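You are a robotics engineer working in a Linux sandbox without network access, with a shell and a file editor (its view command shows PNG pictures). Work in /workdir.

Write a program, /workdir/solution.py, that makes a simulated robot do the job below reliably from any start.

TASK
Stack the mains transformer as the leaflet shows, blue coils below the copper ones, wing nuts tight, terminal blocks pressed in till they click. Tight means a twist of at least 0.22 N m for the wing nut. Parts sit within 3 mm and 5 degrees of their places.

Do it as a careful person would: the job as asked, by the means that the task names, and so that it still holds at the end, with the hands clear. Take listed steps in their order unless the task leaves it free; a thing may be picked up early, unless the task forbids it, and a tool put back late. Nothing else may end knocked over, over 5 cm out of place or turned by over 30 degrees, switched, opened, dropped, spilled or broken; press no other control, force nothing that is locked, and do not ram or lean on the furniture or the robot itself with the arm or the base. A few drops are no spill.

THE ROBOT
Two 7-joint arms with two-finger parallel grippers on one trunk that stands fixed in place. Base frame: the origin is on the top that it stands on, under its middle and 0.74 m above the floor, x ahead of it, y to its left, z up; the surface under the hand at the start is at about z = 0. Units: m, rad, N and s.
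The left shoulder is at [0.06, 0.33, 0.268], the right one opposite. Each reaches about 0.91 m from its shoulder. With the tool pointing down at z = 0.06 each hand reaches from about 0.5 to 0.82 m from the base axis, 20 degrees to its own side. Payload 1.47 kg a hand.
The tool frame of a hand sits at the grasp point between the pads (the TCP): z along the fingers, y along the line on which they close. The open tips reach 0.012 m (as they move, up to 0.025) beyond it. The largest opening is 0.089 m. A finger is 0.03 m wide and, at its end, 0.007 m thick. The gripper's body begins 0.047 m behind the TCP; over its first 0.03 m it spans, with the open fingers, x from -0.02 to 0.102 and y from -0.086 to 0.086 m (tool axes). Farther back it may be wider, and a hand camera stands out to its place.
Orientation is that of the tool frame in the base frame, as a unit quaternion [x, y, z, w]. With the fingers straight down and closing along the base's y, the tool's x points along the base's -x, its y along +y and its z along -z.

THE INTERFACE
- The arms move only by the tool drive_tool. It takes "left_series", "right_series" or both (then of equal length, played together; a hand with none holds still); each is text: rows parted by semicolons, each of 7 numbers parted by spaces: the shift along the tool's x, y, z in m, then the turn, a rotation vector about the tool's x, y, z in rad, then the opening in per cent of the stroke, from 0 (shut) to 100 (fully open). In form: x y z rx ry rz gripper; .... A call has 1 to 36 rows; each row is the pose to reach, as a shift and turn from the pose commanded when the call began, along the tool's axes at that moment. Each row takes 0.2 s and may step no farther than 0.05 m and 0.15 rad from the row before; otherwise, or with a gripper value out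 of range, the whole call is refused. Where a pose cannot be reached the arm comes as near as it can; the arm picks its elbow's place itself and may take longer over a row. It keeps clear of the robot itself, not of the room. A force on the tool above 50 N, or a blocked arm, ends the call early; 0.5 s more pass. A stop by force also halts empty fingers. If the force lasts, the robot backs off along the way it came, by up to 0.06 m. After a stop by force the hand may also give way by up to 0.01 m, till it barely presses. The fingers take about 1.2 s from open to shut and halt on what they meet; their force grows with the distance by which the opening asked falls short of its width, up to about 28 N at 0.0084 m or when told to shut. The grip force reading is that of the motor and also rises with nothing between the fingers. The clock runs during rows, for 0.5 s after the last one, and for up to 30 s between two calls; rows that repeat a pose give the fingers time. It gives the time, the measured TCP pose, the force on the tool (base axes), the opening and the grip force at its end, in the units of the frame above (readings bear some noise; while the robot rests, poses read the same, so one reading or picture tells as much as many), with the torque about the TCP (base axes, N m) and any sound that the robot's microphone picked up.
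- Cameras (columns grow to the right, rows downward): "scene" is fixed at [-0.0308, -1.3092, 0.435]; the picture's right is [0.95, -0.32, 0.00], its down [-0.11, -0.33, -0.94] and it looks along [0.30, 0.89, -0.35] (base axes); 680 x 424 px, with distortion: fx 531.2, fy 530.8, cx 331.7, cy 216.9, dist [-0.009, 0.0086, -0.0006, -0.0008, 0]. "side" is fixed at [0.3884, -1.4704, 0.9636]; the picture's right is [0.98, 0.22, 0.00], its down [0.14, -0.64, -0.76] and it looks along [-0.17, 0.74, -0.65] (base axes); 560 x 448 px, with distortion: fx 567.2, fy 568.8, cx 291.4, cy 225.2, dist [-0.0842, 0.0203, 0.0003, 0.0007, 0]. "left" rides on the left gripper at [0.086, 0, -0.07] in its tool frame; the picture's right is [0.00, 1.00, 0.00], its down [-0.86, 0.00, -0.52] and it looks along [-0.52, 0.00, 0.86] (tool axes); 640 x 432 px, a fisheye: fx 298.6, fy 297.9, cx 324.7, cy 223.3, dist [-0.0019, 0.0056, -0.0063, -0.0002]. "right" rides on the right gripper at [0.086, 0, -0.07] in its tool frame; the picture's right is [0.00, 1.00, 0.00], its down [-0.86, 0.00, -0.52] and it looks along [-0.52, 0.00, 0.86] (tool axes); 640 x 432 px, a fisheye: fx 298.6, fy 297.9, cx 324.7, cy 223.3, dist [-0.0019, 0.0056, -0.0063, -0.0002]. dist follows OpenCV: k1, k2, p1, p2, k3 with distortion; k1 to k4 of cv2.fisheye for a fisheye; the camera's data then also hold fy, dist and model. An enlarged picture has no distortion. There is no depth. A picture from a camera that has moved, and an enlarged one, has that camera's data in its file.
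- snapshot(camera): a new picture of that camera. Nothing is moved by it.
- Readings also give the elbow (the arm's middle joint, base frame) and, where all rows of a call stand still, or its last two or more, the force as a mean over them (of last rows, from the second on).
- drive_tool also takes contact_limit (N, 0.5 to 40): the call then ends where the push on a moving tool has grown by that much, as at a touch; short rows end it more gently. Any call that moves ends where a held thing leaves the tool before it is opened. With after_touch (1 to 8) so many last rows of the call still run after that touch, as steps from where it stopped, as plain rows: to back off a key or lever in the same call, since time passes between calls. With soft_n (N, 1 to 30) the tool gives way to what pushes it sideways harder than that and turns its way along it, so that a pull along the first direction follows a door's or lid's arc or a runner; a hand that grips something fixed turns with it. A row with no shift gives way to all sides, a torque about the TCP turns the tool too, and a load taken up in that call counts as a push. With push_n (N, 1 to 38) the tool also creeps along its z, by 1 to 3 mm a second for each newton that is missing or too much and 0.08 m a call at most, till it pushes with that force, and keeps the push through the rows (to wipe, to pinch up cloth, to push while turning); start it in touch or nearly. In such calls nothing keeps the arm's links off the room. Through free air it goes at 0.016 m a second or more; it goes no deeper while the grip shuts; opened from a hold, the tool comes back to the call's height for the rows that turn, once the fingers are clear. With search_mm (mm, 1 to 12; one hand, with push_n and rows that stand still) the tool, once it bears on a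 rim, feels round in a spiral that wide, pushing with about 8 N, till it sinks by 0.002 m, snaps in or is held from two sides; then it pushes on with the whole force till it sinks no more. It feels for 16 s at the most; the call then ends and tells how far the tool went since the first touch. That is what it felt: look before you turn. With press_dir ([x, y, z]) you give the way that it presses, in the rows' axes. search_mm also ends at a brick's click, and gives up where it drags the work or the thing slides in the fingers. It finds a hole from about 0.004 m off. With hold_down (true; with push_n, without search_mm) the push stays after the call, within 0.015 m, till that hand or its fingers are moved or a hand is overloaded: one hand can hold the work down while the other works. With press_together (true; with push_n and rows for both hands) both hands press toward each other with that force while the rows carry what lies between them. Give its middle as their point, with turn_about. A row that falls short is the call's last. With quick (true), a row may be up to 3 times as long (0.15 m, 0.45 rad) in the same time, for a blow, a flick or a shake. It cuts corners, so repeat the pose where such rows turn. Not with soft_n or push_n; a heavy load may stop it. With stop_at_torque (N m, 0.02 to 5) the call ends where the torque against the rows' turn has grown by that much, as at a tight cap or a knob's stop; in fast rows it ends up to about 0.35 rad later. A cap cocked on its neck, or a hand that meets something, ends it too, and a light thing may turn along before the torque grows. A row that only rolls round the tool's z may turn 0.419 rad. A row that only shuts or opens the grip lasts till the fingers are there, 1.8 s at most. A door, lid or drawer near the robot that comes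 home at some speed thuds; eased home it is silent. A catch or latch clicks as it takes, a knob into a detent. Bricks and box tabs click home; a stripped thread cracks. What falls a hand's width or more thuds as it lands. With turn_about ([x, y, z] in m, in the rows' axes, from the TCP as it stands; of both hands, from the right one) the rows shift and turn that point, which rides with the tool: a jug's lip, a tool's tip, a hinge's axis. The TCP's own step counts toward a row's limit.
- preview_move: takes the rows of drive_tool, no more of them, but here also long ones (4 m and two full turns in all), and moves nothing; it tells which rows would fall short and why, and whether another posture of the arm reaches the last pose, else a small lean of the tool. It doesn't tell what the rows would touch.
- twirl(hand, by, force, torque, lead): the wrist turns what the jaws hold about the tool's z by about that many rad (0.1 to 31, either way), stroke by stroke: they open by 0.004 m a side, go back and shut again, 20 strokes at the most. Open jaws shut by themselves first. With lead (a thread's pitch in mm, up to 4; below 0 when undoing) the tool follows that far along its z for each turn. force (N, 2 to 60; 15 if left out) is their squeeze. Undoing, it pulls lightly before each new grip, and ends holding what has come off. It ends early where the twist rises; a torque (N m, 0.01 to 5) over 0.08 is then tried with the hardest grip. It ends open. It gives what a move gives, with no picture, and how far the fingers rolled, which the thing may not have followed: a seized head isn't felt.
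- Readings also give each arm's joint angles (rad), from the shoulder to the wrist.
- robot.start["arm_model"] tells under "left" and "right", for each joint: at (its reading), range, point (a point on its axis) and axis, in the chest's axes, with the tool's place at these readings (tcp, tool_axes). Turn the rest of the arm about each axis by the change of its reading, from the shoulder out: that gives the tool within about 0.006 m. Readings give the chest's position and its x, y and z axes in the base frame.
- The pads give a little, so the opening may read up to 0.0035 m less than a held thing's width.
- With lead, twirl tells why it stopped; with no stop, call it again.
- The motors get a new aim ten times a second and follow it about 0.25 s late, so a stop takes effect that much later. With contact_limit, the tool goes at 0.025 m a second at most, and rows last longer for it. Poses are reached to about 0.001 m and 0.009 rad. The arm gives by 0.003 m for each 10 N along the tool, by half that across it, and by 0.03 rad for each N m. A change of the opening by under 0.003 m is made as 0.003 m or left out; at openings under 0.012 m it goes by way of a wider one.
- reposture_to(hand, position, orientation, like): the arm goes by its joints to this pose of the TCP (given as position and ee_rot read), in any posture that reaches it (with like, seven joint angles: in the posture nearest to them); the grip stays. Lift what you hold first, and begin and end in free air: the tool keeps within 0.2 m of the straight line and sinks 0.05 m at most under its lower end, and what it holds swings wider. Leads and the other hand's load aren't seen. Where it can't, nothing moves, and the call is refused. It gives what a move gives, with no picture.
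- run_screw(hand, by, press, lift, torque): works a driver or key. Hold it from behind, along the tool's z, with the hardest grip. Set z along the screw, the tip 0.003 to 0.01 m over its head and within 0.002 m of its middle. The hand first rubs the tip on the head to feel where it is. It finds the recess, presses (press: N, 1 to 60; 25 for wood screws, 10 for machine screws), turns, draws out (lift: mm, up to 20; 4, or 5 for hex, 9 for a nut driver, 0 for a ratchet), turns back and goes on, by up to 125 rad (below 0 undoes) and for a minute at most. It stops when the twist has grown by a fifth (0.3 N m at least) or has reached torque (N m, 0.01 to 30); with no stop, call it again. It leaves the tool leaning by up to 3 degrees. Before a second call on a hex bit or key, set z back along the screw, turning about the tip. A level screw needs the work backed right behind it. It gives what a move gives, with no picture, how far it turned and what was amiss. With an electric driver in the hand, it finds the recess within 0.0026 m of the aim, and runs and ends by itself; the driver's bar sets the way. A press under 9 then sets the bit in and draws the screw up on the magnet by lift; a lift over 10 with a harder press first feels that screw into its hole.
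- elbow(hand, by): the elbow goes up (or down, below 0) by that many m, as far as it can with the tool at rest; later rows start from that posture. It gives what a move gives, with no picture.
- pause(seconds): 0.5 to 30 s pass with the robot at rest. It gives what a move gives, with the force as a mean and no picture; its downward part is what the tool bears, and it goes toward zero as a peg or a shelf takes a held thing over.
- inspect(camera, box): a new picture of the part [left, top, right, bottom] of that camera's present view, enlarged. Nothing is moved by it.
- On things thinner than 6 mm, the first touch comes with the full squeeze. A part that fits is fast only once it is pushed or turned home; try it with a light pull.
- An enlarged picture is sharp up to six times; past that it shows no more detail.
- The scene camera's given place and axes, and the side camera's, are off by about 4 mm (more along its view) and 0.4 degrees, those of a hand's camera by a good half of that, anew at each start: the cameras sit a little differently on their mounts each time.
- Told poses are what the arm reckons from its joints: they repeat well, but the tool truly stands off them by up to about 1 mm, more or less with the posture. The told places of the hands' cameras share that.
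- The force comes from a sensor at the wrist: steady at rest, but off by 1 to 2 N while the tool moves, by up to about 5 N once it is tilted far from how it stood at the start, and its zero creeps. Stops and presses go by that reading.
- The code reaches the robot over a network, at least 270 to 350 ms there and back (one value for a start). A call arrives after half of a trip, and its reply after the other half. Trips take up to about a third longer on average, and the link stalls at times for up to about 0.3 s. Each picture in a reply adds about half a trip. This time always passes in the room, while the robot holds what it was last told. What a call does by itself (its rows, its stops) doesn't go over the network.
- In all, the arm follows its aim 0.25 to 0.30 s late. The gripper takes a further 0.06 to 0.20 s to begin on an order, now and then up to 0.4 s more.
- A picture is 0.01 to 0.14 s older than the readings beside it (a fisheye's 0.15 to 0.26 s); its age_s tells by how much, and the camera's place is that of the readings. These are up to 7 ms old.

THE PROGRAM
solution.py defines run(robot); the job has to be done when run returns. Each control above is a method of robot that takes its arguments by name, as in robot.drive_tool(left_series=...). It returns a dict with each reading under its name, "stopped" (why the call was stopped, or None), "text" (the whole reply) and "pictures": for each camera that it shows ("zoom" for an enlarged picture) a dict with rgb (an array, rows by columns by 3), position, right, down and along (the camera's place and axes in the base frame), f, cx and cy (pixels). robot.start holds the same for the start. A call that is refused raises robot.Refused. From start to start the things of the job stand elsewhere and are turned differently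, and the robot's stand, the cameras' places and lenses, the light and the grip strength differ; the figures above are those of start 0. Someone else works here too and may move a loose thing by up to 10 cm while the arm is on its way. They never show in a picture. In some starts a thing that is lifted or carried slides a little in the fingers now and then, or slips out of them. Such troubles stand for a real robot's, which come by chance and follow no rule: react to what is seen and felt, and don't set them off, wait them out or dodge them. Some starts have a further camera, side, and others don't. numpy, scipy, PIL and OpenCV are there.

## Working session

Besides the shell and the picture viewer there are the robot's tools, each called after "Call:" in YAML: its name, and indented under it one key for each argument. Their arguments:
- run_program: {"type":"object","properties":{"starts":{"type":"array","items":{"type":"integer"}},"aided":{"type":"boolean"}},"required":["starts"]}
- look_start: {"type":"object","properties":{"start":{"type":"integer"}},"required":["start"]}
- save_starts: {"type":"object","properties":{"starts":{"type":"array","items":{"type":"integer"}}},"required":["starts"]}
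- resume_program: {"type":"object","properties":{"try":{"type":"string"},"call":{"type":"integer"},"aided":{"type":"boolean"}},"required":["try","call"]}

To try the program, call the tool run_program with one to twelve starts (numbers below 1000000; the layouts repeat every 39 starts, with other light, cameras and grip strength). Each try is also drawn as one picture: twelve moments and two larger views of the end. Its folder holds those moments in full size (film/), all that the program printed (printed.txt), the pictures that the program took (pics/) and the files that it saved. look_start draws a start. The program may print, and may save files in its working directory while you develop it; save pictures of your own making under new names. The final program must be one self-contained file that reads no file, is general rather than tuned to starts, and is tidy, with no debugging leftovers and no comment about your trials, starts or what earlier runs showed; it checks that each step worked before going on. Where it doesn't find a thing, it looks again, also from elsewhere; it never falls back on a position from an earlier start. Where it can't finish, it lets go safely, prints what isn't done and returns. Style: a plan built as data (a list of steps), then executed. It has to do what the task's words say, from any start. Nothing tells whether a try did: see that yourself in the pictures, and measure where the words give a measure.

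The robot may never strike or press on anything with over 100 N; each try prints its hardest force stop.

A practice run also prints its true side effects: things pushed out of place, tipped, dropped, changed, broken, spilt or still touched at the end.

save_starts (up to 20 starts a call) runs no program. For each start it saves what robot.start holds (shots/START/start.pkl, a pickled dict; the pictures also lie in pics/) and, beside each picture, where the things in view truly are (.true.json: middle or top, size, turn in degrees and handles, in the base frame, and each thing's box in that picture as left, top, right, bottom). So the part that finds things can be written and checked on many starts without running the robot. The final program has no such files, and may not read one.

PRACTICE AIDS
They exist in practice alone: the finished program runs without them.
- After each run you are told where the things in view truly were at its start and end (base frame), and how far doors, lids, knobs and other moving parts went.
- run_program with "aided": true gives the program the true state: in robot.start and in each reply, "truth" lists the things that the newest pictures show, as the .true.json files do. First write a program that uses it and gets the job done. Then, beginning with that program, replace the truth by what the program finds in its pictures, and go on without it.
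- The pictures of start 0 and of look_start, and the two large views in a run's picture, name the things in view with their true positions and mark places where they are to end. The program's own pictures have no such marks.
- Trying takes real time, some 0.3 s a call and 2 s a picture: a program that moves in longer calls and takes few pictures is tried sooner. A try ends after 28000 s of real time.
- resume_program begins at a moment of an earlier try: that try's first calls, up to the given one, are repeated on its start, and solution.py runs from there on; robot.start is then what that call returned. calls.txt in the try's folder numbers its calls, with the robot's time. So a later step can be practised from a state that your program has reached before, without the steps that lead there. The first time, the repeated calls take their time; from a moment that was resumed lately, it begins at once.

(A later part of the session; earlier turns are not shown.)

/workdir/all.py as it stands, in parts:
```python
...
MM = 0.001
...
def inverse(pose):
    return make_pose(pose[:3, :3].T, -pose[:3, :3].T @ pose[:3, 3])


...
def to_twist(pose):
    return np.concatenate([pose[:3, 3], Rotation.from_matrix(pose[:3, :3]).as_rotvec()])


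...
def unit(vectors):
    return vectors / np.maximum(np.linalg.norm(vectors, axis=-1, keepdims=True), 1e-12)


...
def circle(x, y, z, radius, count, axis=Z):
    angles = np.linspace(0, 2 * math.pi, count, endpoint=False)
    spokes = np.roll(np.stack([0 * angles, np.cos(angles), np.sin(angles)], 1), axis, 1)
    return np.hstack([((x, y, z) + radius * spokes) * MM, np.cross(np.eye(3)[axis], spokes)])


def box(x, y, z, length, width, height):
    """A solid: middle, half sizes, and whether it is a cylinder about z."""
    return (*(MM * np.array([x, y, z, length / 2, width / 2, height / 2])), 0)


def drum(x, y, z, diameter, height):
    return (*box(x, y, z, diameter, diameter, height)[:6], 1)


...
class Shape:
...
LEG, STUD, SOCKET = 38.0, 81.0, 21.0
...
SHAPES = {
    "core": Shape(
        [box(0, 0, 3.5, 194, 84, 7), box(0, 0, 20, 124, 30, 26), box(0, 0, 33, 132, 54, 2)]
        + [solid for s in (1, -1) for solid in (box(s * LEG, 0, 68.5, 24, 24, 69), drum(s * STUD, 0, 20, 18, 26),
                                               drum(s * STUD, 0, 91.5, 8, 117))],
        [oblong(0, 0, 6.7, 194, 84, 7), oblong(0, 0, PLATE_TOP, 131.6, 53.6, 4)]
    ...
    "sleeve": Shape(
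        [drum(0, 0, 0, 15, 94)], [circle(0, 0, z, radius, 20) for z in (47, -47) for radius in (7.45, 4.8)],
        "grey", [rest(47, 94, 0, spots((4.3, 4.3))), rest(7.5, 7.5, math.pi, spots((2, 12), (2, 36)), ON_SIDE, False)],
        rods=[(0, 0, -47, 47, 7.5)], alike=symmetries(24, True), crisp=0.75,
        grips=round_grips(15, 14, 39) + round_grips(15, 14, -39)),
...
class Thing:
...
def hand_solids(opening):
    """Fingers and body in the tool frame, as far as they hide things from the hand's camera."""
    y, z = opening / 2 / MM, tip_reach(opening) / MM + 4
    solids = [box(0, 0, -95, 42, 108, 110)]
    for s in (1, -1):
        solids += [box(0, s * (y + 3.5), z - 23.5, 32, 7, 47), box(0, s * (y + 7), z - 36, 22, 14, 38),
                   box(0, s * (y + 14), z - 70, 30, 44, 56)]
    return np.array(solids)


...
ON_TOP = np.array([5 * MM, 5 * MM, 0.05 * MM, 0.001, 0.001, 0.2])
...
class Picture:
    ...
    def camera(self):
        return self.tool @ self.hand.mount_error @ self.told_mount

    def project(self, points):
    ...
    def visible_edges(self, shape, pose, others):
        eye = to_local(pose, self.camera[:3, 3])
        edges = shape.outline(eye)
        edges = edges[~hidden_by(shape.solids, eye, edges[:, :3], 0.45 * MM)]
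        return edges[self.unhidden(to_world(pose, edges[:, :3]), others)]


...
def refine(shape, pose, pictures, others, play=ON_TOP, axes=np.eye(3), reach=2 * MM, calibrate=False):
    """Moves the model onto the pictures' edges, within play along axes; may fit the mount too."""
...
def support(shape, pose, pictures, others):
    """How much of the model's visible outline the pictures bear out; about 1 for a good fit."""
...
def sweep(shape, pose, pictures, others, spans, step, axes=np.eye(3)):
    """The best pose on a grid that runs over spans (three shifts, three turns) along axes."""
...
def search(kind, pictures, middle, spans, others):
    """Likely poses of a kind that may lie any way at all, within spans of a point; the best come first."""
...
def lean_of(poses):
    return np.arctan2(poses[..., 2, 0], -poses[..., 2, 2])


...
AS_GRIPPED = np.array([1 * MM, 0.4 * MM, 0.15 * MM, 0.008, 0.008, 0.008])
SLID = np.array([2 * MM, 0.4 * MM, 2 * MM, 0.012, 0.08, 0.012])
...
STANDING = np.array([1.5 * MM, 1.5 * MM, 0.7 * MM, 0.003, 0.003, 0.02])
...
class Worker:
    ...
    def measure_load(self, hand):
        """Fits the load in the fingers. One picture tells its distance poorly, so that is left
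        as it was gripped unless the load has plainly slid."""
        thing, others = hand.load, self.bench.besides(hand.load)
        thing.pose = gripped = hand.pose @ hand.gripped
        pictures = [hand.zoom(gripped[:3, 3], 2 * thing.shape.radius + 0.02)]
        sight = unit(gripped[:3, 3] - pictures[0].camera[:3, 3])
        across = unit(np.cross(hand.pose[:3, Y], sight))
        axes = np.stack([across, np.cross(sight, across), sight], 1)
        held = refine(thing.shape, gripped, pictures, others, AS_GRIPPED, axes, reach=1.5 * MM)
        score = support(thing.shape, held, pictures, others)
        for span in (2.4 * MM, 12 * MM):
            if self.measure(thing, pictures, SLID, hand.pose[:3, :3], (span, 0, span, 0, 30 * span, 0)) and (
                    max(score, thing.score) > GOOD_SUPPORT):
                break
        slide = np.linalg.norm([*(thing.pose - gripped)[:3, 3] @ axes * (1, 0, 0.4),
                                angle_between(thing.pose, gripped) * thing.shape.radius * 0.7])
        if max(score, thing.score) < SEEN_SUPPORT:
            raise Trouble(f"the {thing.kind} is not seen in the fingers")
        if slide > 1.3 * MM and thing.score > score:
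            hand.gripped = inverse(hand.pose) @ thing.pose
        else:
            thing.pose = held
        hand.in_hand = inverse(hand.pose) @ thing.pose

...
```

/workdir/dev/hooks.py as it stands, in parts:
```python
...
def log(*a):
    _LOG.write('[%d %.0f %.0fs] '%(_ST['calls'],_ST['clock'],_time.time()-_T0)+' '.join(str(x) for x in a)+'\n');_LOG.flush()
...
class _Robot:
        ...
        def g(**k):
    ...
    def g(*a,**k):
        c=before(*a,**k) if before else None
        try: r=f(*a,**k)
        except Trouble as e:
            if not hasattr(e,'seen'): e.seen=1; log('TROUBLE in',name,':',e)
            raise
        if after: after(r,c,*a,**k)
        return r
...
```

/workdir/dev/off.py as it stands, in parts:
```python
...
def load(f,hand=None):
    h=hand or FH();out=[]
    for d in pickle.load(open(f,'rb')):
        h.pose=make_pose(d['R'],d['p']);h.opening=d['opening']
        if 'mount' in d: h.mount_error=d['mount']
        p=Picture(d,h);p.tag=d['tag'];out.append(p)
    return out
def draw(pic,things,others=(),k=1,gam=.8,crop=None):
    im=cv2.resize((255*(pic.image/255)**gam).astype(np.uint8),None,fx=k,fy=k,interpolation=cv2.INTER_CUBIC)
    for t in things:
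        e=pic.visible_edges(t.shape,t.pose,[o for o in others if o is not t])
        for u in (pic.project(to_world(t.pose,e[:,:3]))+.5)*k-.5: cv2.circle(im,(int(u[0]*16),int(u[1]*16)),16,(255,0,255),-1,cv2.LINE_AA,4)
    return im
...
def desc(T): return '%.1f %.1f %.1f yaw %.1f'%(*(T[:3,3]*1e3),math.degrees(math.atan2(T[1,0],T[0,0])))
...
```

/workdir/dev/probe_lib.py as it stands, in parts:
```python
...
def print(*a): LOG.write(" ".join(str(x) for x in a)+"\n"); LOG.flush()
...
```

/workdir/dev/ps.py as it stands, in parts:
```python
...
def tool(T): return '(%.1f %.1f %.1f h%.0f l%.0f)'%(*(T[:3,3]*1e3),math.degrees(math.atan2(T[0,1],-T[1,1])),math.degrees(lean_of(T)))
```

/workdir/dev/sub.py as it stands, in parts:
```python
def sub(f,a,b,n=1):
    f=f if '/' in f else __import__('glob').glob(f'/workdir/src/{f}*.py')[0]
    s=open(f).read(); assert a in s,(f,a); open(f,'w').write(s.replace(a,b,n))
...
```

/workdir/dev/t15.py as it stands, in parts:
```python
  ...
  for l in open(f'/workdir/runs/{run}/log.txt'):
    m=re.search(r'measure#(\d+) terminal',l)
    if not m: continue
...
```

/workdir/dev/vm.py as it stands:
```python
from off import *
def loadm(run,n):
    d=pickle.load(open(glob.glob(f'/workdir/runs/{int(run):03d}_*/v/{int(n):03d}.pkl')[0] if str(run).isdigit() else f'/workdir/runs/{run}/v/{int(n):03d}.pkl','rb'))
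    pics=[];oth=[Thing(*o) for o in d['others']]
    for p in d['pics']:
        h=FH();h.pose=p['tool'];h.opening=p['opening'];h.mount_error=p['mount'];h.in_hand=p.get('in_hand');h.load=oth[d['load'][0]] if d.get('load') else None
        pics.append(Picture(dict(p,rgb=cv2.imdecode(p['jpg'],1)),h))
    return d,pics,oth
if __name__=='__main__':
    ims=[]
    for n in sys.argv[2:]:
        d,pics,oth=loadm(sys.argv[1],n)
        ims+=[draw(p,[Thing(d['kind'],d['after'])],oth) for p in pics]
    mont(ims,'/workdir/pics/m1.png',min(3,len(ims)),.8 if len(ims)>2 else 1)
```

View /workdir/pics/m1.png

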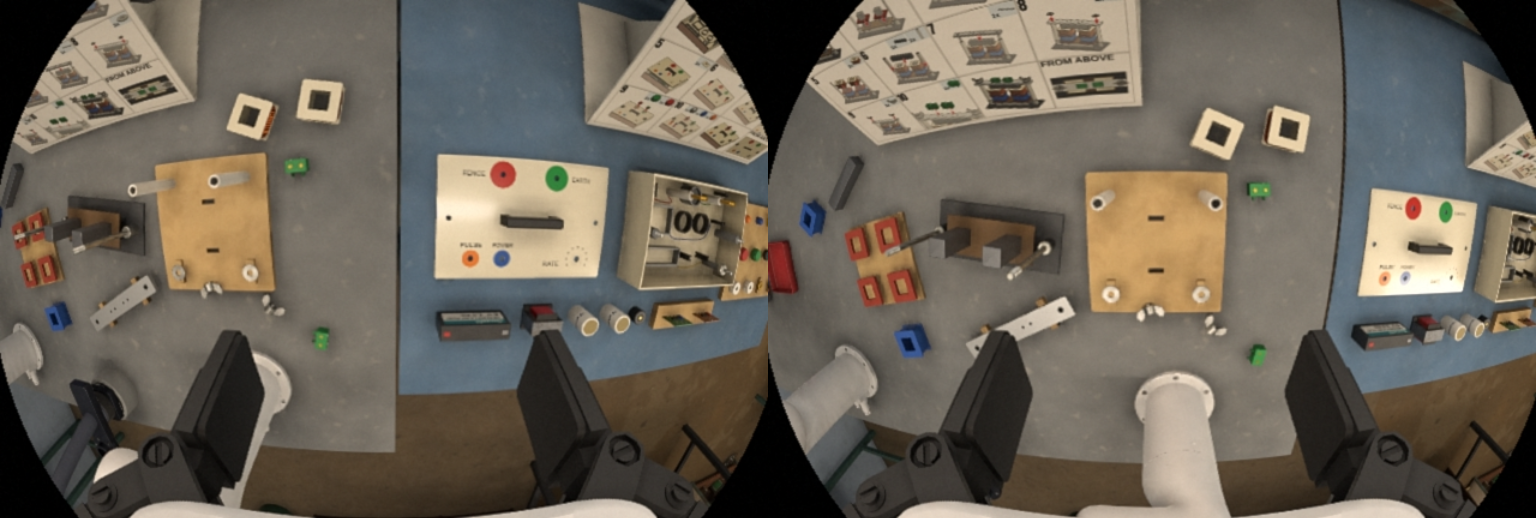

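```bash
cd /workdir; cat dev/t16.py dev/drops.py dev/few.py; grep -E 'SEARCH#|LOCATE#' runs/03[0-7]*/log.txt | sed -E 's/runs\///; s/\/log.txt:\[[0-9]+ [0-9]+ ([0-9]+s)\]/ \1/; s/guess \([^)]*\) //' | cut -c1-150
```

```text
from off import *
things,st=state('034_start0',142)
oth=[t for t in things if not(t.kind=='blue coil' and abs(t.pose[1,3]+.243)<.01)]
h=FH();h.mount_error=st['mount']['right'][0]
pics=[runpic('034_start0',n,h,0.062) for n in (172,196,199)]
t0=time.time()
g=list(itertools.islice(search('blue coil',pics,np.array([.472,-.30,.065]),(.13,.13,.07),oth),4));print(time.time()-t0)
S=SHAPES['blue coil'];ims=[]
for T in g:
    R=refine(S,T,pics,oth,LOOSE,reach=4*MM);print(desc(T),'%.0f'%math.degrees(slant_of(S,T)),'->',desc(R),'%.0f'%math.degrees(slant_of(S,R)),support(S,R,pics,oth))
t0=time.time()
T=next(search('blue coil',pics,g[0][:3,3],(.024,.024,.024),oth));print(time.time()-t0)
R=refine(S,T,pics,oth,LOOSE,reach=4*MM);print(desc(T),'%.0f'%math.degrees(slant_of(S,T)),'->',desc(R),'%.0f'%math.degrees(slant_of(S,R)),support(S,R,pics,oth))
mont([draw(p,[Thing('blue coil',R)],oth) for p in pics],'/workdir/pics/m1.png',3,.8)
# ---- dev: opens the fingers at a random moment of a carry, to practise the recovery
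_D=dict(rows=None,rng=None,done=set(),p=_DROP_P if '_DROP_P' in globals() else 0.5)
def _arm_drop(r,c,w,leg):
    if _D['rng'] is None: _D['rng']=np.random.default_rng(int(abs(w.robot.start['pictures']['scene']['position'][0])*1e6) if 'scene' in w.robot.start['pictures'] else 1)
    _D['rows']=None
    if id(leg.thing) not in _D['done'] and leg.thing.kind not in _D['done'] and _D['rng'].random()<_D['p']:
        _D['rows']=_D['rng'].uniform(0.15,1.0)
    _D['done'].add(id(leg.thing))
_wrap(Worker,'take',None,_arm_drop)
_drive=Hand.drive
def _dropping(self,rows,trust=.35,**o):
    if self.load and _D['rows'] is not None and not o and len(rows)>4:
        k=min(int(_D['rows']*len(rows)),len(rows)-1);_D['rows']=None;_D['done'].add(self.load.kind)
        rows=(rows+rows[-1:]*3)[:min(k+3,36)];ser=self.series(rows);key=list(ser)[0];R=[r.split() for r in ser[key].split(';')]
        for r in R[k:]: r[6]='%.2f'%min(100,100*(self.held_width+.012)/STROKE)
        self.asked=self.held_width+.012
        self.read(self.robot.drive_tool(**{key:';'.join(' '.join(r) for r in R)}));log('DROPPED',self.load.kind,'at',_tool(rows[k]))
        raise Lost('dropped')
    return _drive(self,rows,trust,**o)
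Hand.drive=_dropping
LEGS_A_PART=6
035_start1 769s LOCATE#71 washer -> (190.4 -739.2 10.6 y104.2 t27.2) slant 83 s0.54 4 views 4s None
035_start3 686s SEARCH#71 washer [   1.58 -735.02   80.  ] 4 views
035_start3 742s LOCATE#72 washer -> (-89.8 -675.5 8.7 y69.1 t28.2) slant 79 s0.32 4 views 3s None
035_start3 754s LOCATE#73 washer -> (-89.7 -663.6 9.4 y69.5 t28.1) slant 79 s0.39 4 views 3s None
035_start3 768s LOCATE#74 washer -> (-87.0 -774.1 6.5 y153.2 t0.0) slant 0 s0.01 4 views 5s None
035_start3 779s LOCATE#75 washer -> (-87.6 -877.1 6.0 y25.7 t0.0) slant 0 s-0.03 4 views 3s None
035_start3 807s LOCATE#76 washer -> (264.8 -779.2 19.9 y0.0 t0.0) slant 0 s1.04 4 views 2s None
035_start3 867s LOCATE#83 washer -> (256.5 -659.4 20.4 y-0.0 t0.0) slant 0 s1.04 4 views 3s None
035_start5 656s LOCATE#63 washer -> (169.3 -737.2 11.9 y64.7 t40.8) slant 70 s0.29 4 views 3s None
035_start5 668s LOCATE#64 washer -> (190.5 -742.4 10.0 y108.7 t27.9) slant 80 s0.39 4 views 1s None
035_start5 727s LOCATE#65 washer -> (457.7 -425.8 14.4 y-82.4 t26.2) slant 89 s0.11 4 views 2s None
035_start6 747s SEARCH#71 washer [ 165.73 -826.14   80.  ] 4 views
035_start6 810s LOCATE#72 washer -> (118.9 -758.7 9.6 y11.8 t26.7) slant 84 s0.41 4 views 1s None
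035_start6 820s LOCATE#73 washer -> (69.5 -758.5 9.1 y13.6 t26.9) slant 83 s0.42 4 views 1s None
035_start6 830s LOCATE#74 washer -> (174.9 -758.0 4.6 y64.4 t0.0) slant 0 s-0.06 4 views 1s None
035_start6 840s LOCATE#75 washer -> (232.4 -758.0 6.7 y8.9 t26.5) slant 86 s0.10 4 views 1s None
035_start6 869s LOCATE#76 washer -> (259.6 -420.7 20.0 y0.0 t0.0) slant 0 s1.11 4 views 4s None
035_start7 735s SEARCH#75 washer [ 165.41 -629.54   80.  ] 4 views
035_start7 802s LOCATE#76 washer -> (288.6 -560.1 10.1 y19.6 t27.8) slant 80 s0.36 4 views 2s None
035_start7 814s LOCATE#77 washer -> (239.1 -559.6 9.5 y15.5 t27.1) slant 82 s0.30 4 views 2s None
035_start7 824s LOCATE#78 washer -> (203.7 -556.3 3.8 y64.0 t0.0) slant 0 s0.02 4 views 1s None
035_start7 834s LOCATE#79 washer -> (242.6 -627.4 12.3 y114.2 t29.1) slant 77 s0.53 4 views 1s None
035_start7 860s LOCATE#80 washer -> (288.7 -348.2 20.0 y-174.3 t0.0) slant 0 s1.01 4 views 2s None
035_start7 1243s SEARCH#115 nut [ 461.37 -176.     80.  ] 4 views
035_start7 1523s LOCATE#116 nut -> (472.6 -181.5 9.1 y-35.3 t18.6) slant 0 s0.75 4 views 9s None
035_start7 1596s SEARCH#125 nut [ 472.93 -182.22   80.  ] 4 views
035_start7 1884s LOCATE#126 nut -> (485.8 -163.7 12.2 y81.9 t0.9) slant 1 s0.69 4 views 10s None
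035_start8 418s SEARCH#24 blue coil [261.23 452.68  80.  ] 4 views
035_start8 479s LOCATE#25 blue coil -> (262.3 517.9 15.3 y7.8 t0.2) slant 0 s0.93 4 views 4s None
035_start8 499s SEARCH#28 blue coil [428.03 219.93  80.  ] 4 views
035_start8 558s LOCATE#29 blue coil -> (427.9 253.4 15.4 y16.4 t0.2) slant 0 s1.01 4 views 4s None
036_start7 813s LOCATE#61 nut -> (435.0 -185.9 8.0 y-18.6 t18.3) slant 0 s0.82 4 views 9s None
037_start0 414s SEARCH#8 spacer [ 421.83 -319.22   80.  ] 4 views
037_start0 567s LOCATE#9 spacer -> (321.7 -256.6 3.0 y-160.2 t0.0) slant 0 s1.01 4 views 5s None
037_start11 880s SEARCH#76 sleeve [420.   123.49  80.  ] 4 views
037_start11 920s LOCATE#77 sleeve -> (452.4 184.5 7.5 y152.6 t0.0) slant 0 s1.00 4 views 3s None
037_start12 605s SEARCH#15 blue coil [  98.51 -131.35   80.  ] 2 views
037_start12 715s LOCATE#16 blue coil -> (163.7 -81.3 14.0 y136.2 t0.0) slant 0 s1.00 4 views 15s None
037_start12 1131s SEARCH#93 bar [490.72  75.92  80.  ] 4 views
037_start12 1185s LOCATE#94 bar -> (468.1 69.8 4.0 y-28.1 t0.0) slant 0 s1.11 4 views 7s None
037_start12 1208s SEARCH#97 bar [ 376.14 -283.54   80.  ] 4 views
037_start12 1266s LOCATE#98 bar -> (527.0 -279.8 39.0 y-90.3 t5.3) slant 85 s0.48 4 views 6s None
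037_start12 1285s LOCATE#99 bar -> (526.9 -321.3 37.4 y88.4 t20.9) slant 80 s0.41 4 views 6s None
037_start12 1303s LOCATE#100 bar -> (530.2 -355.2 50.5 y-93.3 t21.9) slant 84 s0.15 4 views 7s None
037_start12 1327s LOCATE#101 bar -> (526.9 -256.4 27.6 y-90.3 t4.6) slant 86 s0.41 4 views 14s None
037_start12 1416s LOCATE#102 bar -> (309.6 -827.8 4.0 y0.3 t0.0) slant 0 s0.32 4 views 6s None
037_start13 670s SEARCH#28 blue coil [332.37 -64.88  80.  ] 4 views
037_start13 828s LOCATE#29 blue coil -> (273.3 40.7 14.0 y-170.3 t0.0) slant 0 s1.00 4 views 8s None
037_start13 1122s SEARCH#90 sleeve [440.    37.57  80.  ] 4 views
037_start13 1154s LOCATE#91 sleeve -> (473.1 70.9 8.2 y135.9 t0.0) slant 0 s0.95 4 views 1s None
037_start15 661s SEARCH#43 yoke [434.36 152.9   80.  ] 4 views
037_start15 751s LOCATE#44 yoke -> (408.2 182.6 12.0 y-48.9 t0.0) slant 0 s0.70 4 views 6s None
037_start15 769s LOCATE#45 yoke -> (408.4 182.5 12.0 y-48.9 t0.0) slant 0 s0.77 4 views 9s None
037_start15 783s LOCATE#46 yoke -> (408.4 182.5 12.0 y-48.9 t0.0) slant 0 s0.75 4 views 4s None
037_start15 796s LOCATE#47 yoke -> (405.3 185.3 12.0 y-48.9 t0.0) slant 0 s0.57 4 views 3s None
037_start2 523s SEARCH#21 blue coil [347.37 317.1   80.  ] 4 views
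037_start2 574s LOCATE#22 blue coil -> (321.1 345.0 14.0 y95.4 t0.0) slant 0 s1.04 4 views 6s None
037_start2 655s SEARCH#36 spacer [321.44 106.38  80.  ] 4 views
037_start2 817s LOCATE#37 spacer -> (203.7 37.0 3.0 y-59.1 t0.0) slant 0 s1.05 4 views 7s None
037_start2 873s SEARCH#47 copper coil [ 569.65 -291.65   80.  ] 4 views
037_start2 990s LOCATE#48 copper coil -> (568.4 -291.7 14.0 y-65.9 t0.0) slant 0 s1.07 4 views 11s None
037_start2 1039s SEARCH#56 copper coil [ 315.21 -472.1    80.  ] 4 views
037_start2 1095s LOCATE#57 copper coil -> (314.3 -472.0 14.0 y-137.9 t0.0) slant 0 s1.11 4 views 4s None
037_start2 1361s SEARCH#99 nut [ 343.09 -212.62   80.  ] 4 views
037_start4 562s SEARCH#8 spacer [383.7  -31.98  80.  ] 4 views
037_start4 685s LOCATE#9 spacer -> (377.5 11.8 8.5 y48.0 t7.5) slant 7 s1.02 4 views 16s None
037_start9 620s SEARCH#20 blue coil [258.56 152.58  80.  ] 4 views
037_start9 782s LOCATE#21 blue coil -> (255.0 233.0 14.0 y-97.2 t0.0) slant 0 s0.93 4 views 11s None
037_start9 933s SEARCH#47 copper coil [ 396.43 -698.56   80.  ] 4 views
037_start9 1022s LOCATE#48 copper coil -> (392.9 -695.6 14.0 y-50.5 t0.0) slant 0 s1.05 4 views 4s None
037_start9 1332s SEARCH#111 sleeve [220.   91.2  80. ] 4 views
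037_start9 1364s LOCATE#112 sleeve -> (249.9 141.6 7.3 y149.4 t2.3) slant 2 s0.92 4 views 3s None
```

```bash
cd /workdir; cat dev/sub.py; cp -r src src_037; cd dev; python3 - <<'E'
from sub import *
sub('b','''    solids = [box(0, 0, -95, 42, 108, 110)]
    for s in (1, -1):
        solids += [box(0, s * (y + 3.5), z - 23.5, 32, 7, 47), box(0, s * (y + 7), z - 36, 22, 14, 38),
                   box(0, s * (y + 14), z - 70, 30, 44, 56)]''','''    solids, link = [box(0, 0, -95, 42, 108, 110)], max(y - 8, min(y, 8))
    for s in (1, -1):
        solids += [box(0, s * (y + 3.5), z - 23.5, 32, 7, 47), box(0, s * (y + 7), z - 36, 22, 14, 38),
                   box(0, s * (link + 22), z - 70, 30, 44, 56)]''')
E
cat > t23.py <<'E'
from vm import *
import re,multiprocessing as mp
SH=np.array([2*MM,.4*MM,2*MM,.008,.008,.008])
def one(a):
    run,n=a
    d,pics,oth=loadm(run,n);sh=SHAPES[d['kind']];g=d['before'];tool=pics[0].tool
    sight=unit(g[:3,3]-pics[0].camera[:3,3]);across=unit(np.cross(tool[:3,Y],sight));axes=np.stack([across,np.cross(sight,across),sight],1)
    held=refine(sh,g,pics,oth,AS_GRIPPED,axes,reach=1.5*MM)
    A=tool[:3,:3]
    slid=refine(sh,sweep(sh,g,pics,oth,(8*MM,0,11*MM,0,0,0),1*MM,A),pics,oth,SH,A,reach=1.5*MM)
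    turned=refine(sh,sweep(sh,g,pics,oth,(12*MM,0,12*MM,0,.36,0),1.2*MM,A),pics,oth,SLID,A,reach=1.5*MM)
    out='%s#%d %-11s l%3.0f'%(run[1:].replace('_start','.'),n,d['kind'],math.degrees(lean_of(tool)))
    S=[]
    for T in(held,slid,turned):
        D=(T-g)[:3,3]@A*1e3;S.append(support(sh,T,pics,oth))
        out+=' | %.2f %5.1f %5.1f'%(S[-1],D[0],D[2])
    return out+' %5.1f'%np.degrees(to_twist(inverse(tool)@T@inverse(g)@tool)[4]),S
jobs=[]
for f in sorted(glob.glob('/workdir/runs/03[57]*/log.txt')):
    first=False
    for l in open(f):
        if '] LEG' in l: first=True;ns=[]
        m=re.search(r'measure#(\d+)',l)
        if m: ns=(ns if 'ns' in dir() else [])+[(int(l[1:].split()[0]),int(m.group(1)))]
        if (' LOAD ' in l or 'not seen in the fingers' in l) and first:
            c=int(l[1:].split()[0]);jobs.append((f.split('/')[3],min(n for k,n in ns if k==c)));first=False
print(len(jobs))
R=mp.Pool(12).map(one,jobs)
pickle.dump((jobs,R),open('t23.pkl','wb'))
for o,S in R:
    if max(S)-S[0]>.04 or S[0]<.75: print(o)
E
nproc; free -g | head -2; time python3 t23.py
```

```text
def sub(f,a,b,n=1):
    f=f if '/' in f else __import__('glob').glob(f'/workdir/src/{f}*.py')[0]
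    s=open(f).read(); assert a in s,(f,a); open(f,'w').write(s.replace(a,b,n))
def cut(f,a,z,b):
    "replace from the start of a up to (not including) z"
    f=f if '/' in f else __import__('glob').glob(f'/workdir/src/{f}*.py')[0]
    s=open(f).read(); i=s.index(a); j=s.index(z,i+1) if z else len(s); open(f,'w').write(s[:i]+b+s[j:])
2
               total        used        free      shared  buff/cache   available
Mem:               3           0           3           0           0           3
248
35.1#58 sleeve      l  0 | 0.76   0.1   0.1 | 0.91  -1.3   1.9 | 0.91  -2.7   3.9   0.8
35.1#63 sleeve      l -0 | 0.88  -0.4  -0.3 | 1.00  -1.7   1.4 | 1.01  -1.8   1.6   0.0
35.3#44 copper coil l -0 | 0.90   0.3   0.2 | 0.97   1.1  -0.5 | 0.97   1.1  -0.5   0.2
35.3#54 sleeve      l  0 | 0.85  -0.5  -0.4 | 0.90  -0.5  -1.3 | 0.83  -9.8  10.4   5.5
35.3#61 sleeve      l  0 | 0.86   0.0   0.1 | 0.98  -1.9   2.6 | 0.93  -2.7   3.7   0.8
35.3#86 washer      l  0 | 0.71   0.4   0.4 | 0.70   0.0   0.9 | 0.61  -6.4   7.3  -5.6
35.3#131 terminal    l 30 | 0.70   0.0   0.1 | 0.70  -1.0   0.9 | 0.54  -7.3   3.6 -15.2
35.3#150 terminal    l-30 | 0.78  -0.3  -0.4 | 1.01   1.2  -2.3 | 1.01  -1.9   4.4  15.2
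35.3#171 terminal    l -0 | 1.03  -0.1  -0.1 | 1.04  -0.5   0.3 | 1.13   0.2  -0.5   2.1
35.3#210 terminal    l -0 | 1.03  -0.0  -0.0 | 1.04   0.2  -0.3 | 1.15   0.8  -1.0   2.1
35.5#48 sleeve      l  0 | 0.76  -0.2  -0.1 | 1.07  -2.4   2.2 | 1.03  -1.8   1.4  -0.5
35.5#55 sleeve      l -0 | 0.89  -0.2  -0.1 | 0.97  -1.3   1.5 | 0.96  -2.9   3.8   0.7
35.6#51 sleeve      l  0 | 0.72   0.1   0.1 | 0.90  -1.5   2.5 | 0.71  -7.2   9.8   3.6
35.6#56 sleeve      l  0 | 0.72   0.4   0.3 | 0.87  -0.6   1.8 | 0.85  -4.7   5.9   3.4
35.6#88 nut         l 90 | 0.86   0.2   0.1 | 0.91   0.6  -0.3 | 0.86   0.4  -0.1  -0.4
35.6#156 terminal    l -0 | 1.15  -0.3  -0.3 | 1.13  -0.5  -0.2 | 1.20  -0.2  -0.4   1.1
35.6#186 terminal    l  0 | 1.04  -0.8  -0.7 | 1.09  -1.3  -0.3 | 1.14  -1.0  -0.5   0.9
35.7#54 sleeve      l  0 | 0.80   0.3   0.2 | 0.85  -0.6   1.3 | 0.67  -6.2   8.5   2.9
35.7#59 sleeve      l  0 | 0.69  -0.4  -0.3 | 0.84  -1.1   1.4 | 0.73  -4.4   5.4   1.6
35.8#16 blue coil   l  0 | 0.04   0.2   0.2 | 0.82   0.3   5.5 | 0.82   0.3   5.5   0.7
37.10#177 terminal    l -0 | 1.09   0.0   0.0 | 1.12  -0.4   0.5 | 1.25  -0.1   0.2   1.6
37.10#187 terminal    l-30 | 1.08   0.1   0.2 | 1.14  -1.0   1.4 | 1.01  -2.4   6.6  17.1
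37.11#18 blue coil   l -0 | 0.72  -0.5  -0.5 | 0.72  -0.5  -0.5 | 0.72  -0.5  -0.5  -0.0
37.11#49 sleeve      l -0 | 0.84  -0.0   0.0 | 0.92  -1.4   1.9 | 0.89  -2.8   3.7   0.8
37.11#54 sleeve      l -0 | 0.63   0.1   0.1 | 0.83  -1.2   2.6 | 0.73  -6.5   9.7   2.9
37.11#80 sleeve      l-30 | 0.87  -0.2  -0.2 | 1.03  -2.4   2.4 | 1.11  -6.0   3.7   7.3
37.11#152 terminal    l -0 | 0.81   0.1   0.2 | 0.79  -0.7   1.0 | 0.88  -1.0   1.3   1.7
37.11#199 terminal    l 45 | 0.82  -0.2  -0.3 | 0.91   0.6  -1.0 | 0.94   1.1  -1.5  -0.6
37.11#236 terminal    l -0 | 1.02  -0.2  -0.2 | 1.02  -0.0  -0.4 | 1.10   0.6  -1.2   2.4
37.12#19 blue coil   l -0 | 0.03   0.0   0.0 | 1.00  -0.4   6.4 | 1.00  -0.4   6.4   0.0
37.12#59 sleeve      l  0 | 0.77  -0.1  -0.0 | 0.87  -1.9   2.4 | 0.84  -1.5   1.8  -0.2
37.12#64 sleeve      l  0 | 0.70  -0.4  -0.2 | 0.64  -0.3  -2.0 | 0.65 -11.9   2.1  14.2
37.12#79 sleeve      l -0 | 0.73  -0.3  -0.2 | 0.90  -2.2   2.5 | 0.89  -2.2   2.5   0.1
37.13#24 blue coil   l-15 | 0.93   0.1  -0.1 | 0.97   0.8  -0.7 | 0.97   0.8  -0.7   0.2
37.13#46 copper coil l-30 | 0.97  -0.5  -0.7 | 1.06   0.4  -1.4 | 1.06   0.4  -1.4  -0.4
37.13#50 copper coil l  0 | 0.12   0.2   0.2 | 1.10   0.6   6.7 | 1.10   0.6   6.7  -0.3
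37.13#71 sleeve      l  0 | 0.59  -0.2  -0.1 | 0.68  -1.5   1.7 | 0.52  -6.3   7.7   2.5
37.14#33 copper coil l -0 | 0.99   0.3   0.1 | 1.08   1.1  -0.6 | 1.08   1.1  -0.6   0.2
37.14#38 copper coil l 15 | 0.59   0.5   0.5 | 0.95  -1.1   3.2 | 0.95  -1.1   3.2   0.8
37.14#50 sleeve      l  0 | 0.79  -0.4  -0.2 | 0.97  -1.8   2.6 | 0.91  -1.1   1.6  -0.3
37.14#55 sleeve      l  0 | 0.93   0.6   0.4 | 0.98  -0.2   1.5 | 1.02  -1.4   3.2   0.9
37.14#115 terminal    l -0 | 0.73   0.0   0.1 | 0.83  -0.3   0.4 | 0.76   0.7  -0.4  -2.3
37.14#134 terminal    l-30 | 0.84   0.2   0.1 | 0.89   1.1  -0.9 | 0.81   1.3  -0.9   1.7
37.14#194 terminal    l -0 | 0.57   0.7   0.6 | 1.16  -0.8   3.2 | 1.08  -0.0   2.2   2.4
37.15#50 yoke        l  0 | 0.83   0.2   0.3 | 1.06  -0.3   1.7 | 1.06  -0.3   1.7   0.1
37.15#55 sleeve      l  0 | 0.78   0.0   0.0 | 0.84  -0.6   0.9 | 0.86  -0.7   1.0   0.2
37.15#60 sleeve      l  0 | 0.83   0.1   0.1 | 0.94  -1.0   1.5 | 0.94  -2.7   3.9   0.8
37.15#65 bar         l  0 | 0.46   0.5   0.5 | 1.11   0.2   4.4 | 1.11   0.2   4.4   0.1
37.2#13 blue coil   l -0 | 0.11  -0.4  -0.4 | 1.01   0.9   6.8 | 1.01   0.9   6.8  -0.2
37.2#25 blue coil   l  0 | 0.70  -0.1  -0.1 | 0.70  -0.1  -0.1 | 0.70  -0.1  -0.1  -0.0
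37.2#40 spacer      l  0 | 0.16   0.5   0.4 | 0.97  -0.0   2.7 | 0.98  -0.1   2.8  -0.3
37.2#60 copper coil l -0 | 0.22   0.1   0.2 | 1.02   0.1   3.7 | 1.03   0.1   3.7  -0.3
37.2#77 sleeve      l -0 | 0.77  -0.0  -0.0 | 0.83  -0.8   1.0 | 0.77  -3.1   3.9   1.0
37.4#25 blue coil   l -0 | 0.70  -0.0  -0.0 | 0.70  -0.1   0.0 | 0.70  -0.0  -0.0   0.5
37.9#68 sleeve      l -0 | 0.73  -0.1  -0.1 | 0.75   0.2  -1.6 | 0.65   2.4  -4.6  -0.9
37.9#92 sleeve      l  0 | 0.75  -0.3  -0.2 | 0.83  -2.5   2.9 | 0.66  -7.7   8.1   3.8
37.9#115 sleeve      l 60 | 1.04  -0.1  -0.0 | 0.98  -3.4   3.4 | 1.20  -0.1   1.3   2.3
37.9#122 sleeve      l -0 | 0.55  -0.2  -0.2 | 0.77  -0.8   1.4 | 0.62 -10.1  10.4   6.8
37.9#139 sleeve      l -0 | 0.65  -0.3  -0.2 | 0.86  -2.4   3.3 | 0.86  -2.3   3.2   0.1
37.9#161 nut         l 75 | 0.27  -0.0  -0.1 | 0.38  -7.6  10.1 | 0.46 -11.1  11.2   7.6
real	0m43.477s
user	1m20.158s
sys	0m4.168s
```

```bash
cd /workdir/dev; cat > t24.py <<'E'
from vm import *
ims=[]
for run,n in (('035_start5',48),('035_start6',51),('037_start12',64),('037_start9',68),('037_start14',55),('037_start9',122)):
    d,pics,oth=loadm(run,n);sh=SHAPES['sleeve'];g=d['before'];p=pics[0]
    print((inverse(p.tool)@g)[:3,3]*1e3,p.data['f'],p.opening)
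    im=draw(p,[Thing('sleeve',g)],oth,k=2)
    c=(p.project(g[:3,3])*2).astype(int)
    ims.append(im[max(c[1]-230,0):][:760,c[0]-130:c[0]+130])
h=min(len(i) for i in ims)
cv2.imwrite('/workdir/pics/m1.png',np.hstack([i[:h] for i in ims])[...,::-1])
E
python3 t24.py
```

```text
[-0.12  0.   53.6 ] 717.7 0.0149
[-0.43  0.   54.  ] 717.7 0.0149
[ 0.15  0.   54.3 ] 719.5 0.0149
[-0.15  0.   54.3 ] 720.2 0.0143
[-0.47  0.   53.8 ] 744.9 0.0141
[ 0.25  0.   53.8 ] 720.2 0.014
```

View /workdir/pics/m1.png

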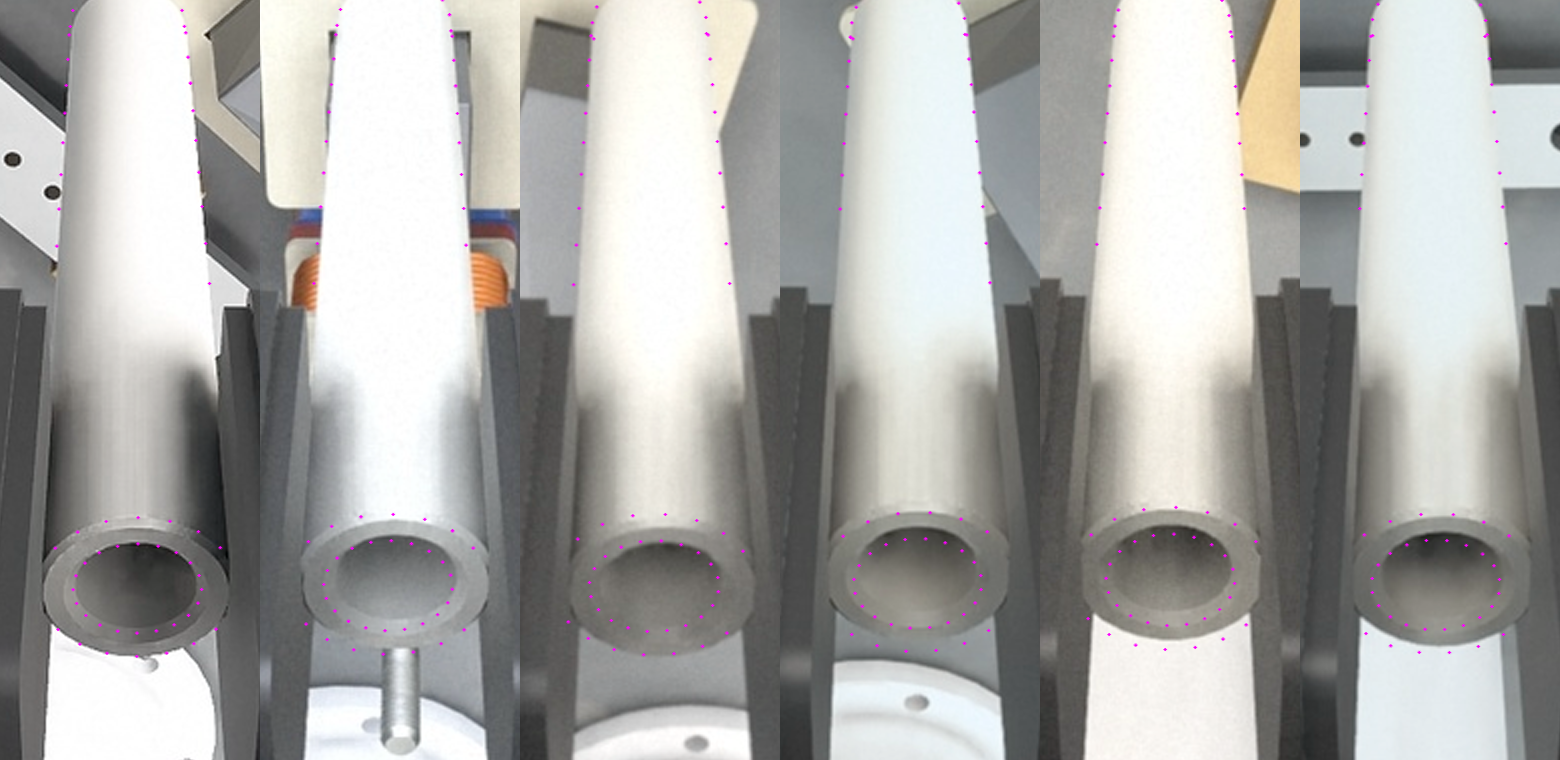

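```bash
cd /workdir/dev; cat > t25.py <<'E'
from vm import *
jobs,R=pickle.load(open('t23.pkl','rb'))
J=[j for j,(o,S) in zip(jobs,R) if 'sleeve' in o and 'l-30' not in o and 'l 60' not in o]
D=[loadm(*j) for j in J];print(len(D))
SH=np.array([2*MM,.4*MM,2*MM,.008,.008,.008])
for name,rings,rod in (('old',((7.45,47),(4.8,47)),7.5),('a',((7.1,46.9),(4.6,46.2)),7.45),('b',((7.0,47),(4.65,46.3)),7.4),('c',((7.45,46.5),(4.6,46.2)),7.45),('d',((7.2,46.7),(4.7,46.3)),7.45),('e',((7.2,46.7),(4.6,46.0)),7.45)):
    sh=Shape([drum(0,0,0,15,92 if name!='old' else 94)],[circle(0,0,s*z,r,20) for s in(1,-1) for r,z in rings],rods=[(0,0,-46.5,46.5,rod)],crisp=.75)
    out=[]
    for d,pics,oth in D:
        g=d['before'];tool=pics[0].tool;A=tool[:3,:3]
        sight=unit(g[:3,3]-pics[0].camera[:3,3]);across=unit(np.cross(tool[:3,Y],sight));axes=np.stack([across,np.cross(sight,across),sight],1)
        held=refine(sh,g,pics,oth,AS_GRIPPED,axes,reach=1.5*MM)
        slid=refine(sh,held,pics,oth,SH,A,reach=1.5*MM)
        out.append((support(sh,held,pics,oth),support(sh,slid,pics,oth),*((slid-g)[:3,3]@A*1e3)[::2]))
    out=np.array(out);print(name,'mean',out.mean(0),'sd',out.std(0),'min',out.min(0)[:2])
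E
python3 t25.py
```

```text
28
old mean [ 0.77  0.81 -0.38  0.42] sd [0.09 0.09 0.38 0.51] min [0.54 0.55]
a mean [ 0.96  0.97 -0.24  0.32] sd [0.08 0.08 0.32 0.22] min [0.77 0.78]
b mean [ 0.98  0.99 -0.14  0.29] sd [0.07 0.07 0.32 0.23] min [0.8  0.81]
c mean [ 0.93  0.94 -0.14  0.04] sd [0.09 0.09 0.32 0.25] min [0.71 0.71]
d mean [ 0.89  0.89 -0.01  0.05] sd [0.08 0.08 0.32 0.2 ] min [0.73 0.72]
e mean [ 0.93  0.95 -0.28  0.23] sd [0.08 0.08 0.32 0.23] min [0.75 0.75]
```

```bash
cd /workdir/dev; python3 - <<'E'
from sub import *
sub('b','''        [drum(0, 0, 0, 15, 94)], [circle(0, 0, z, radius, 20) for z in (47, -47) for radius in (7.45, 4.8)],
''','''        [drum(0, 0, 0, 15, 93)], [circle(0, 0, s * z, radius, 20) for s in (1, -1) for radius, z in ((7, 47), (4.65, 46.3))],
''')
sub('b','rods=[(0, 0, -47, 47, 7.5)]','rods=[(0, 0, -46.5, 46.5, 7.4)]')
E
cat > t26.py <<'E'
from vm import *
import re
for l in open('/workdir/runs/037_start9/log.txt'):
    m=re.search(r'measure#(\d+) (core|yoke)',l)
    if not m: continue
    d,pics,oth=loadm('037_start9',m.group(1))
    ys=[t for t in oth if t.kind=='yoke' and t.pose[2,3]>.1]
    if d['kind']=='yoke': print(l[:100].strip())
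    if ys and d['kind']=='core':
        y=ys[0];o=[t for t in oth if t is not y]+[Thing('core',d['after'])]
        T=refine(y.shape,sweep(y.shape,y.pose,pics,o,(7*MM,7*MM,0,0,0,.15),1.2*MM),pics,o,STANDING,reach=1.5*MM)
        D=inverse(d['after'])@T
        print(l.split()[0],m.group(1),len(pics),desc(D),'%.2f'%support(y.shape,T,pics,o),sum(len(p.visible_edges(y.shape,T,o)) for p in pics))
E
python3 t26.py
cat > t27.py <<'E'
from vm import *
import re
sh=SHAPES['sleeve'];out=[]
for f in sorted(glob.glob('/workdir/runs/037*/log.txt')):
    L=open(f).readlines()
    for l,nx in zip(L,L[1:]):
        m=re.search(r'measure#(\d+) sleeve True s([\d.]+)',l)
        if m:
            d,pics,oth=loadm(f.split('/')[3],m.group(1))
            if d['args'][0][2]<1e-4:
                T=refine(sh,d['after'],pics,oth,ON_TOP,reach=1.5*MM);out.append((float(m.group(2)),support(sh,T,pics,oth),np.linalg.norm((T-d['after'])[:3,3])*1e3))
out=np.array(out);print(len(out),out.mean(0),out.min(0),out.max(0))
E
python3 t27.py
```

```text
[454 1087 1083s]   measure#62 yoke True s0.87 (399.4 145.7 12.0 y135.5 t0.0) moved [ 0.07 -1.12 -0.0
[462 1104 1089s]   measure#63 yoke True s1.00 (374.1 -289.7 126.8 y46.4 t0.2) moved [ 0.5   0.22 -0.
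[463 64 3 -0.4 -1.5 126.9 yaw 1.9 0.18 353
[468 1114 1096s]   measure#65 yoke True s0.93 (374.4 -289.1 114.8 y46.6 t0.0) moved [0.1  0.31 0.02]
[474 66 2 1.1 0.5 116.4 yaw 0.1 0.91 247
[486 70 3 0.5 0.5 116.0 yaw 0.1 0.87 325
[490 73 3 0.6 0.5 115.9 yaw 0.2 0.89 341
[494 75 3 0.3 0.7 115.6 yaw 0.2 0.91 273
[521 76 2 -4.0 0.3 115.8 yaw 1.8 0.94 207
[525 79 3 -4.4 0.4 115.9 yaw 1.9 0.88 363
[529 82 3 -4.0 0.4 115.8 yaw 2.0 0.89 252
[533 85 3 -4.0 0.6 115.9 yaw 1.7 0.94 233
[579 90 2 -3.9 0.1 116.2 yaw 2.0 0.82 245
[591 93 3 -3.9 0.2 116.2 yaw 2.0 0.82 368
[594 96 3 -4.0 0.2 116.1 yaw 2.0 0.83 368
[598 98 3 -3.9 0.2 116.2 yaw 2.0 0.81 374
[611 99 2 -4.2 0.2 115.5 yaw 2.1 0.82 213
[615 101 3 -4.3 0.2 116.0 yaw 2.0 0.80 374
[618 103 3 -4.2 0.2 116.1 yaw 2.0 0.80 367
[677 113 2 -4.3 -0.8 114.3 yaw 2.3 0.90 153
[690 116 3 -4.2 -0.1 115.5 yaw 2.2 0.88 204
[693 118 3 -4.2 -0.1 115.5 yaw 2.1 0.90 211
[710 120 2 -4.0 0.4 117.0 yaw 1.8 0.88 195
[722 124 3 -4.1 0.8 115.2 yaw 1.9 0.88 269
[726 127 3 -4.1 0.4 115.3 yaw 2.0 0.89 269
[729 129 3 -3.9 0.4 116.0 yaw 1.9 0.91 289
[746 130 2 -3.9 0.4 116.4 yaw 1.9 0.90 196
[750 132 3 -3.8 0.3 116.1 yaw 2.0 0.92 290
[753 134 3 -3.7 0.2 115.3 yaw 2.1 0.88 275
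[781 137 2 -3.9 0.5 115.6 yaw 2.1 0.92 181
[793 140 3 -3.9 0.4 115.8 yaw 2.0 0.94 301
[808 142 2 -4.5 0.4 115.0 yaw 2.2 0.93 259
[822 145 3 -4.6 0.4 115.0 yaw 2.2 0.92 258
[839 147 2 -4.7 0.5 114.8 yaw 1.7 0.78 39
[853 150 3 -4.7 0.4 115.1 yaw 1.7 0.79 40
[869 152 2 -2.8 1.2 114.5 yaw 1.0 0.55 19
[883 155 3 -5.0 0.6 115.7 yaw 2.3 0.78 85
[899 157 2 -4.2 -0.3 115.0 yaw 2.2 0.82 62
[923 163 2 -4.3 0.1 115.2 yaw 1.9 0.82 66
37 [1.17 1.1  0.36] [0.87 0.93 0.05] [1.27 1.18 0.75]
```

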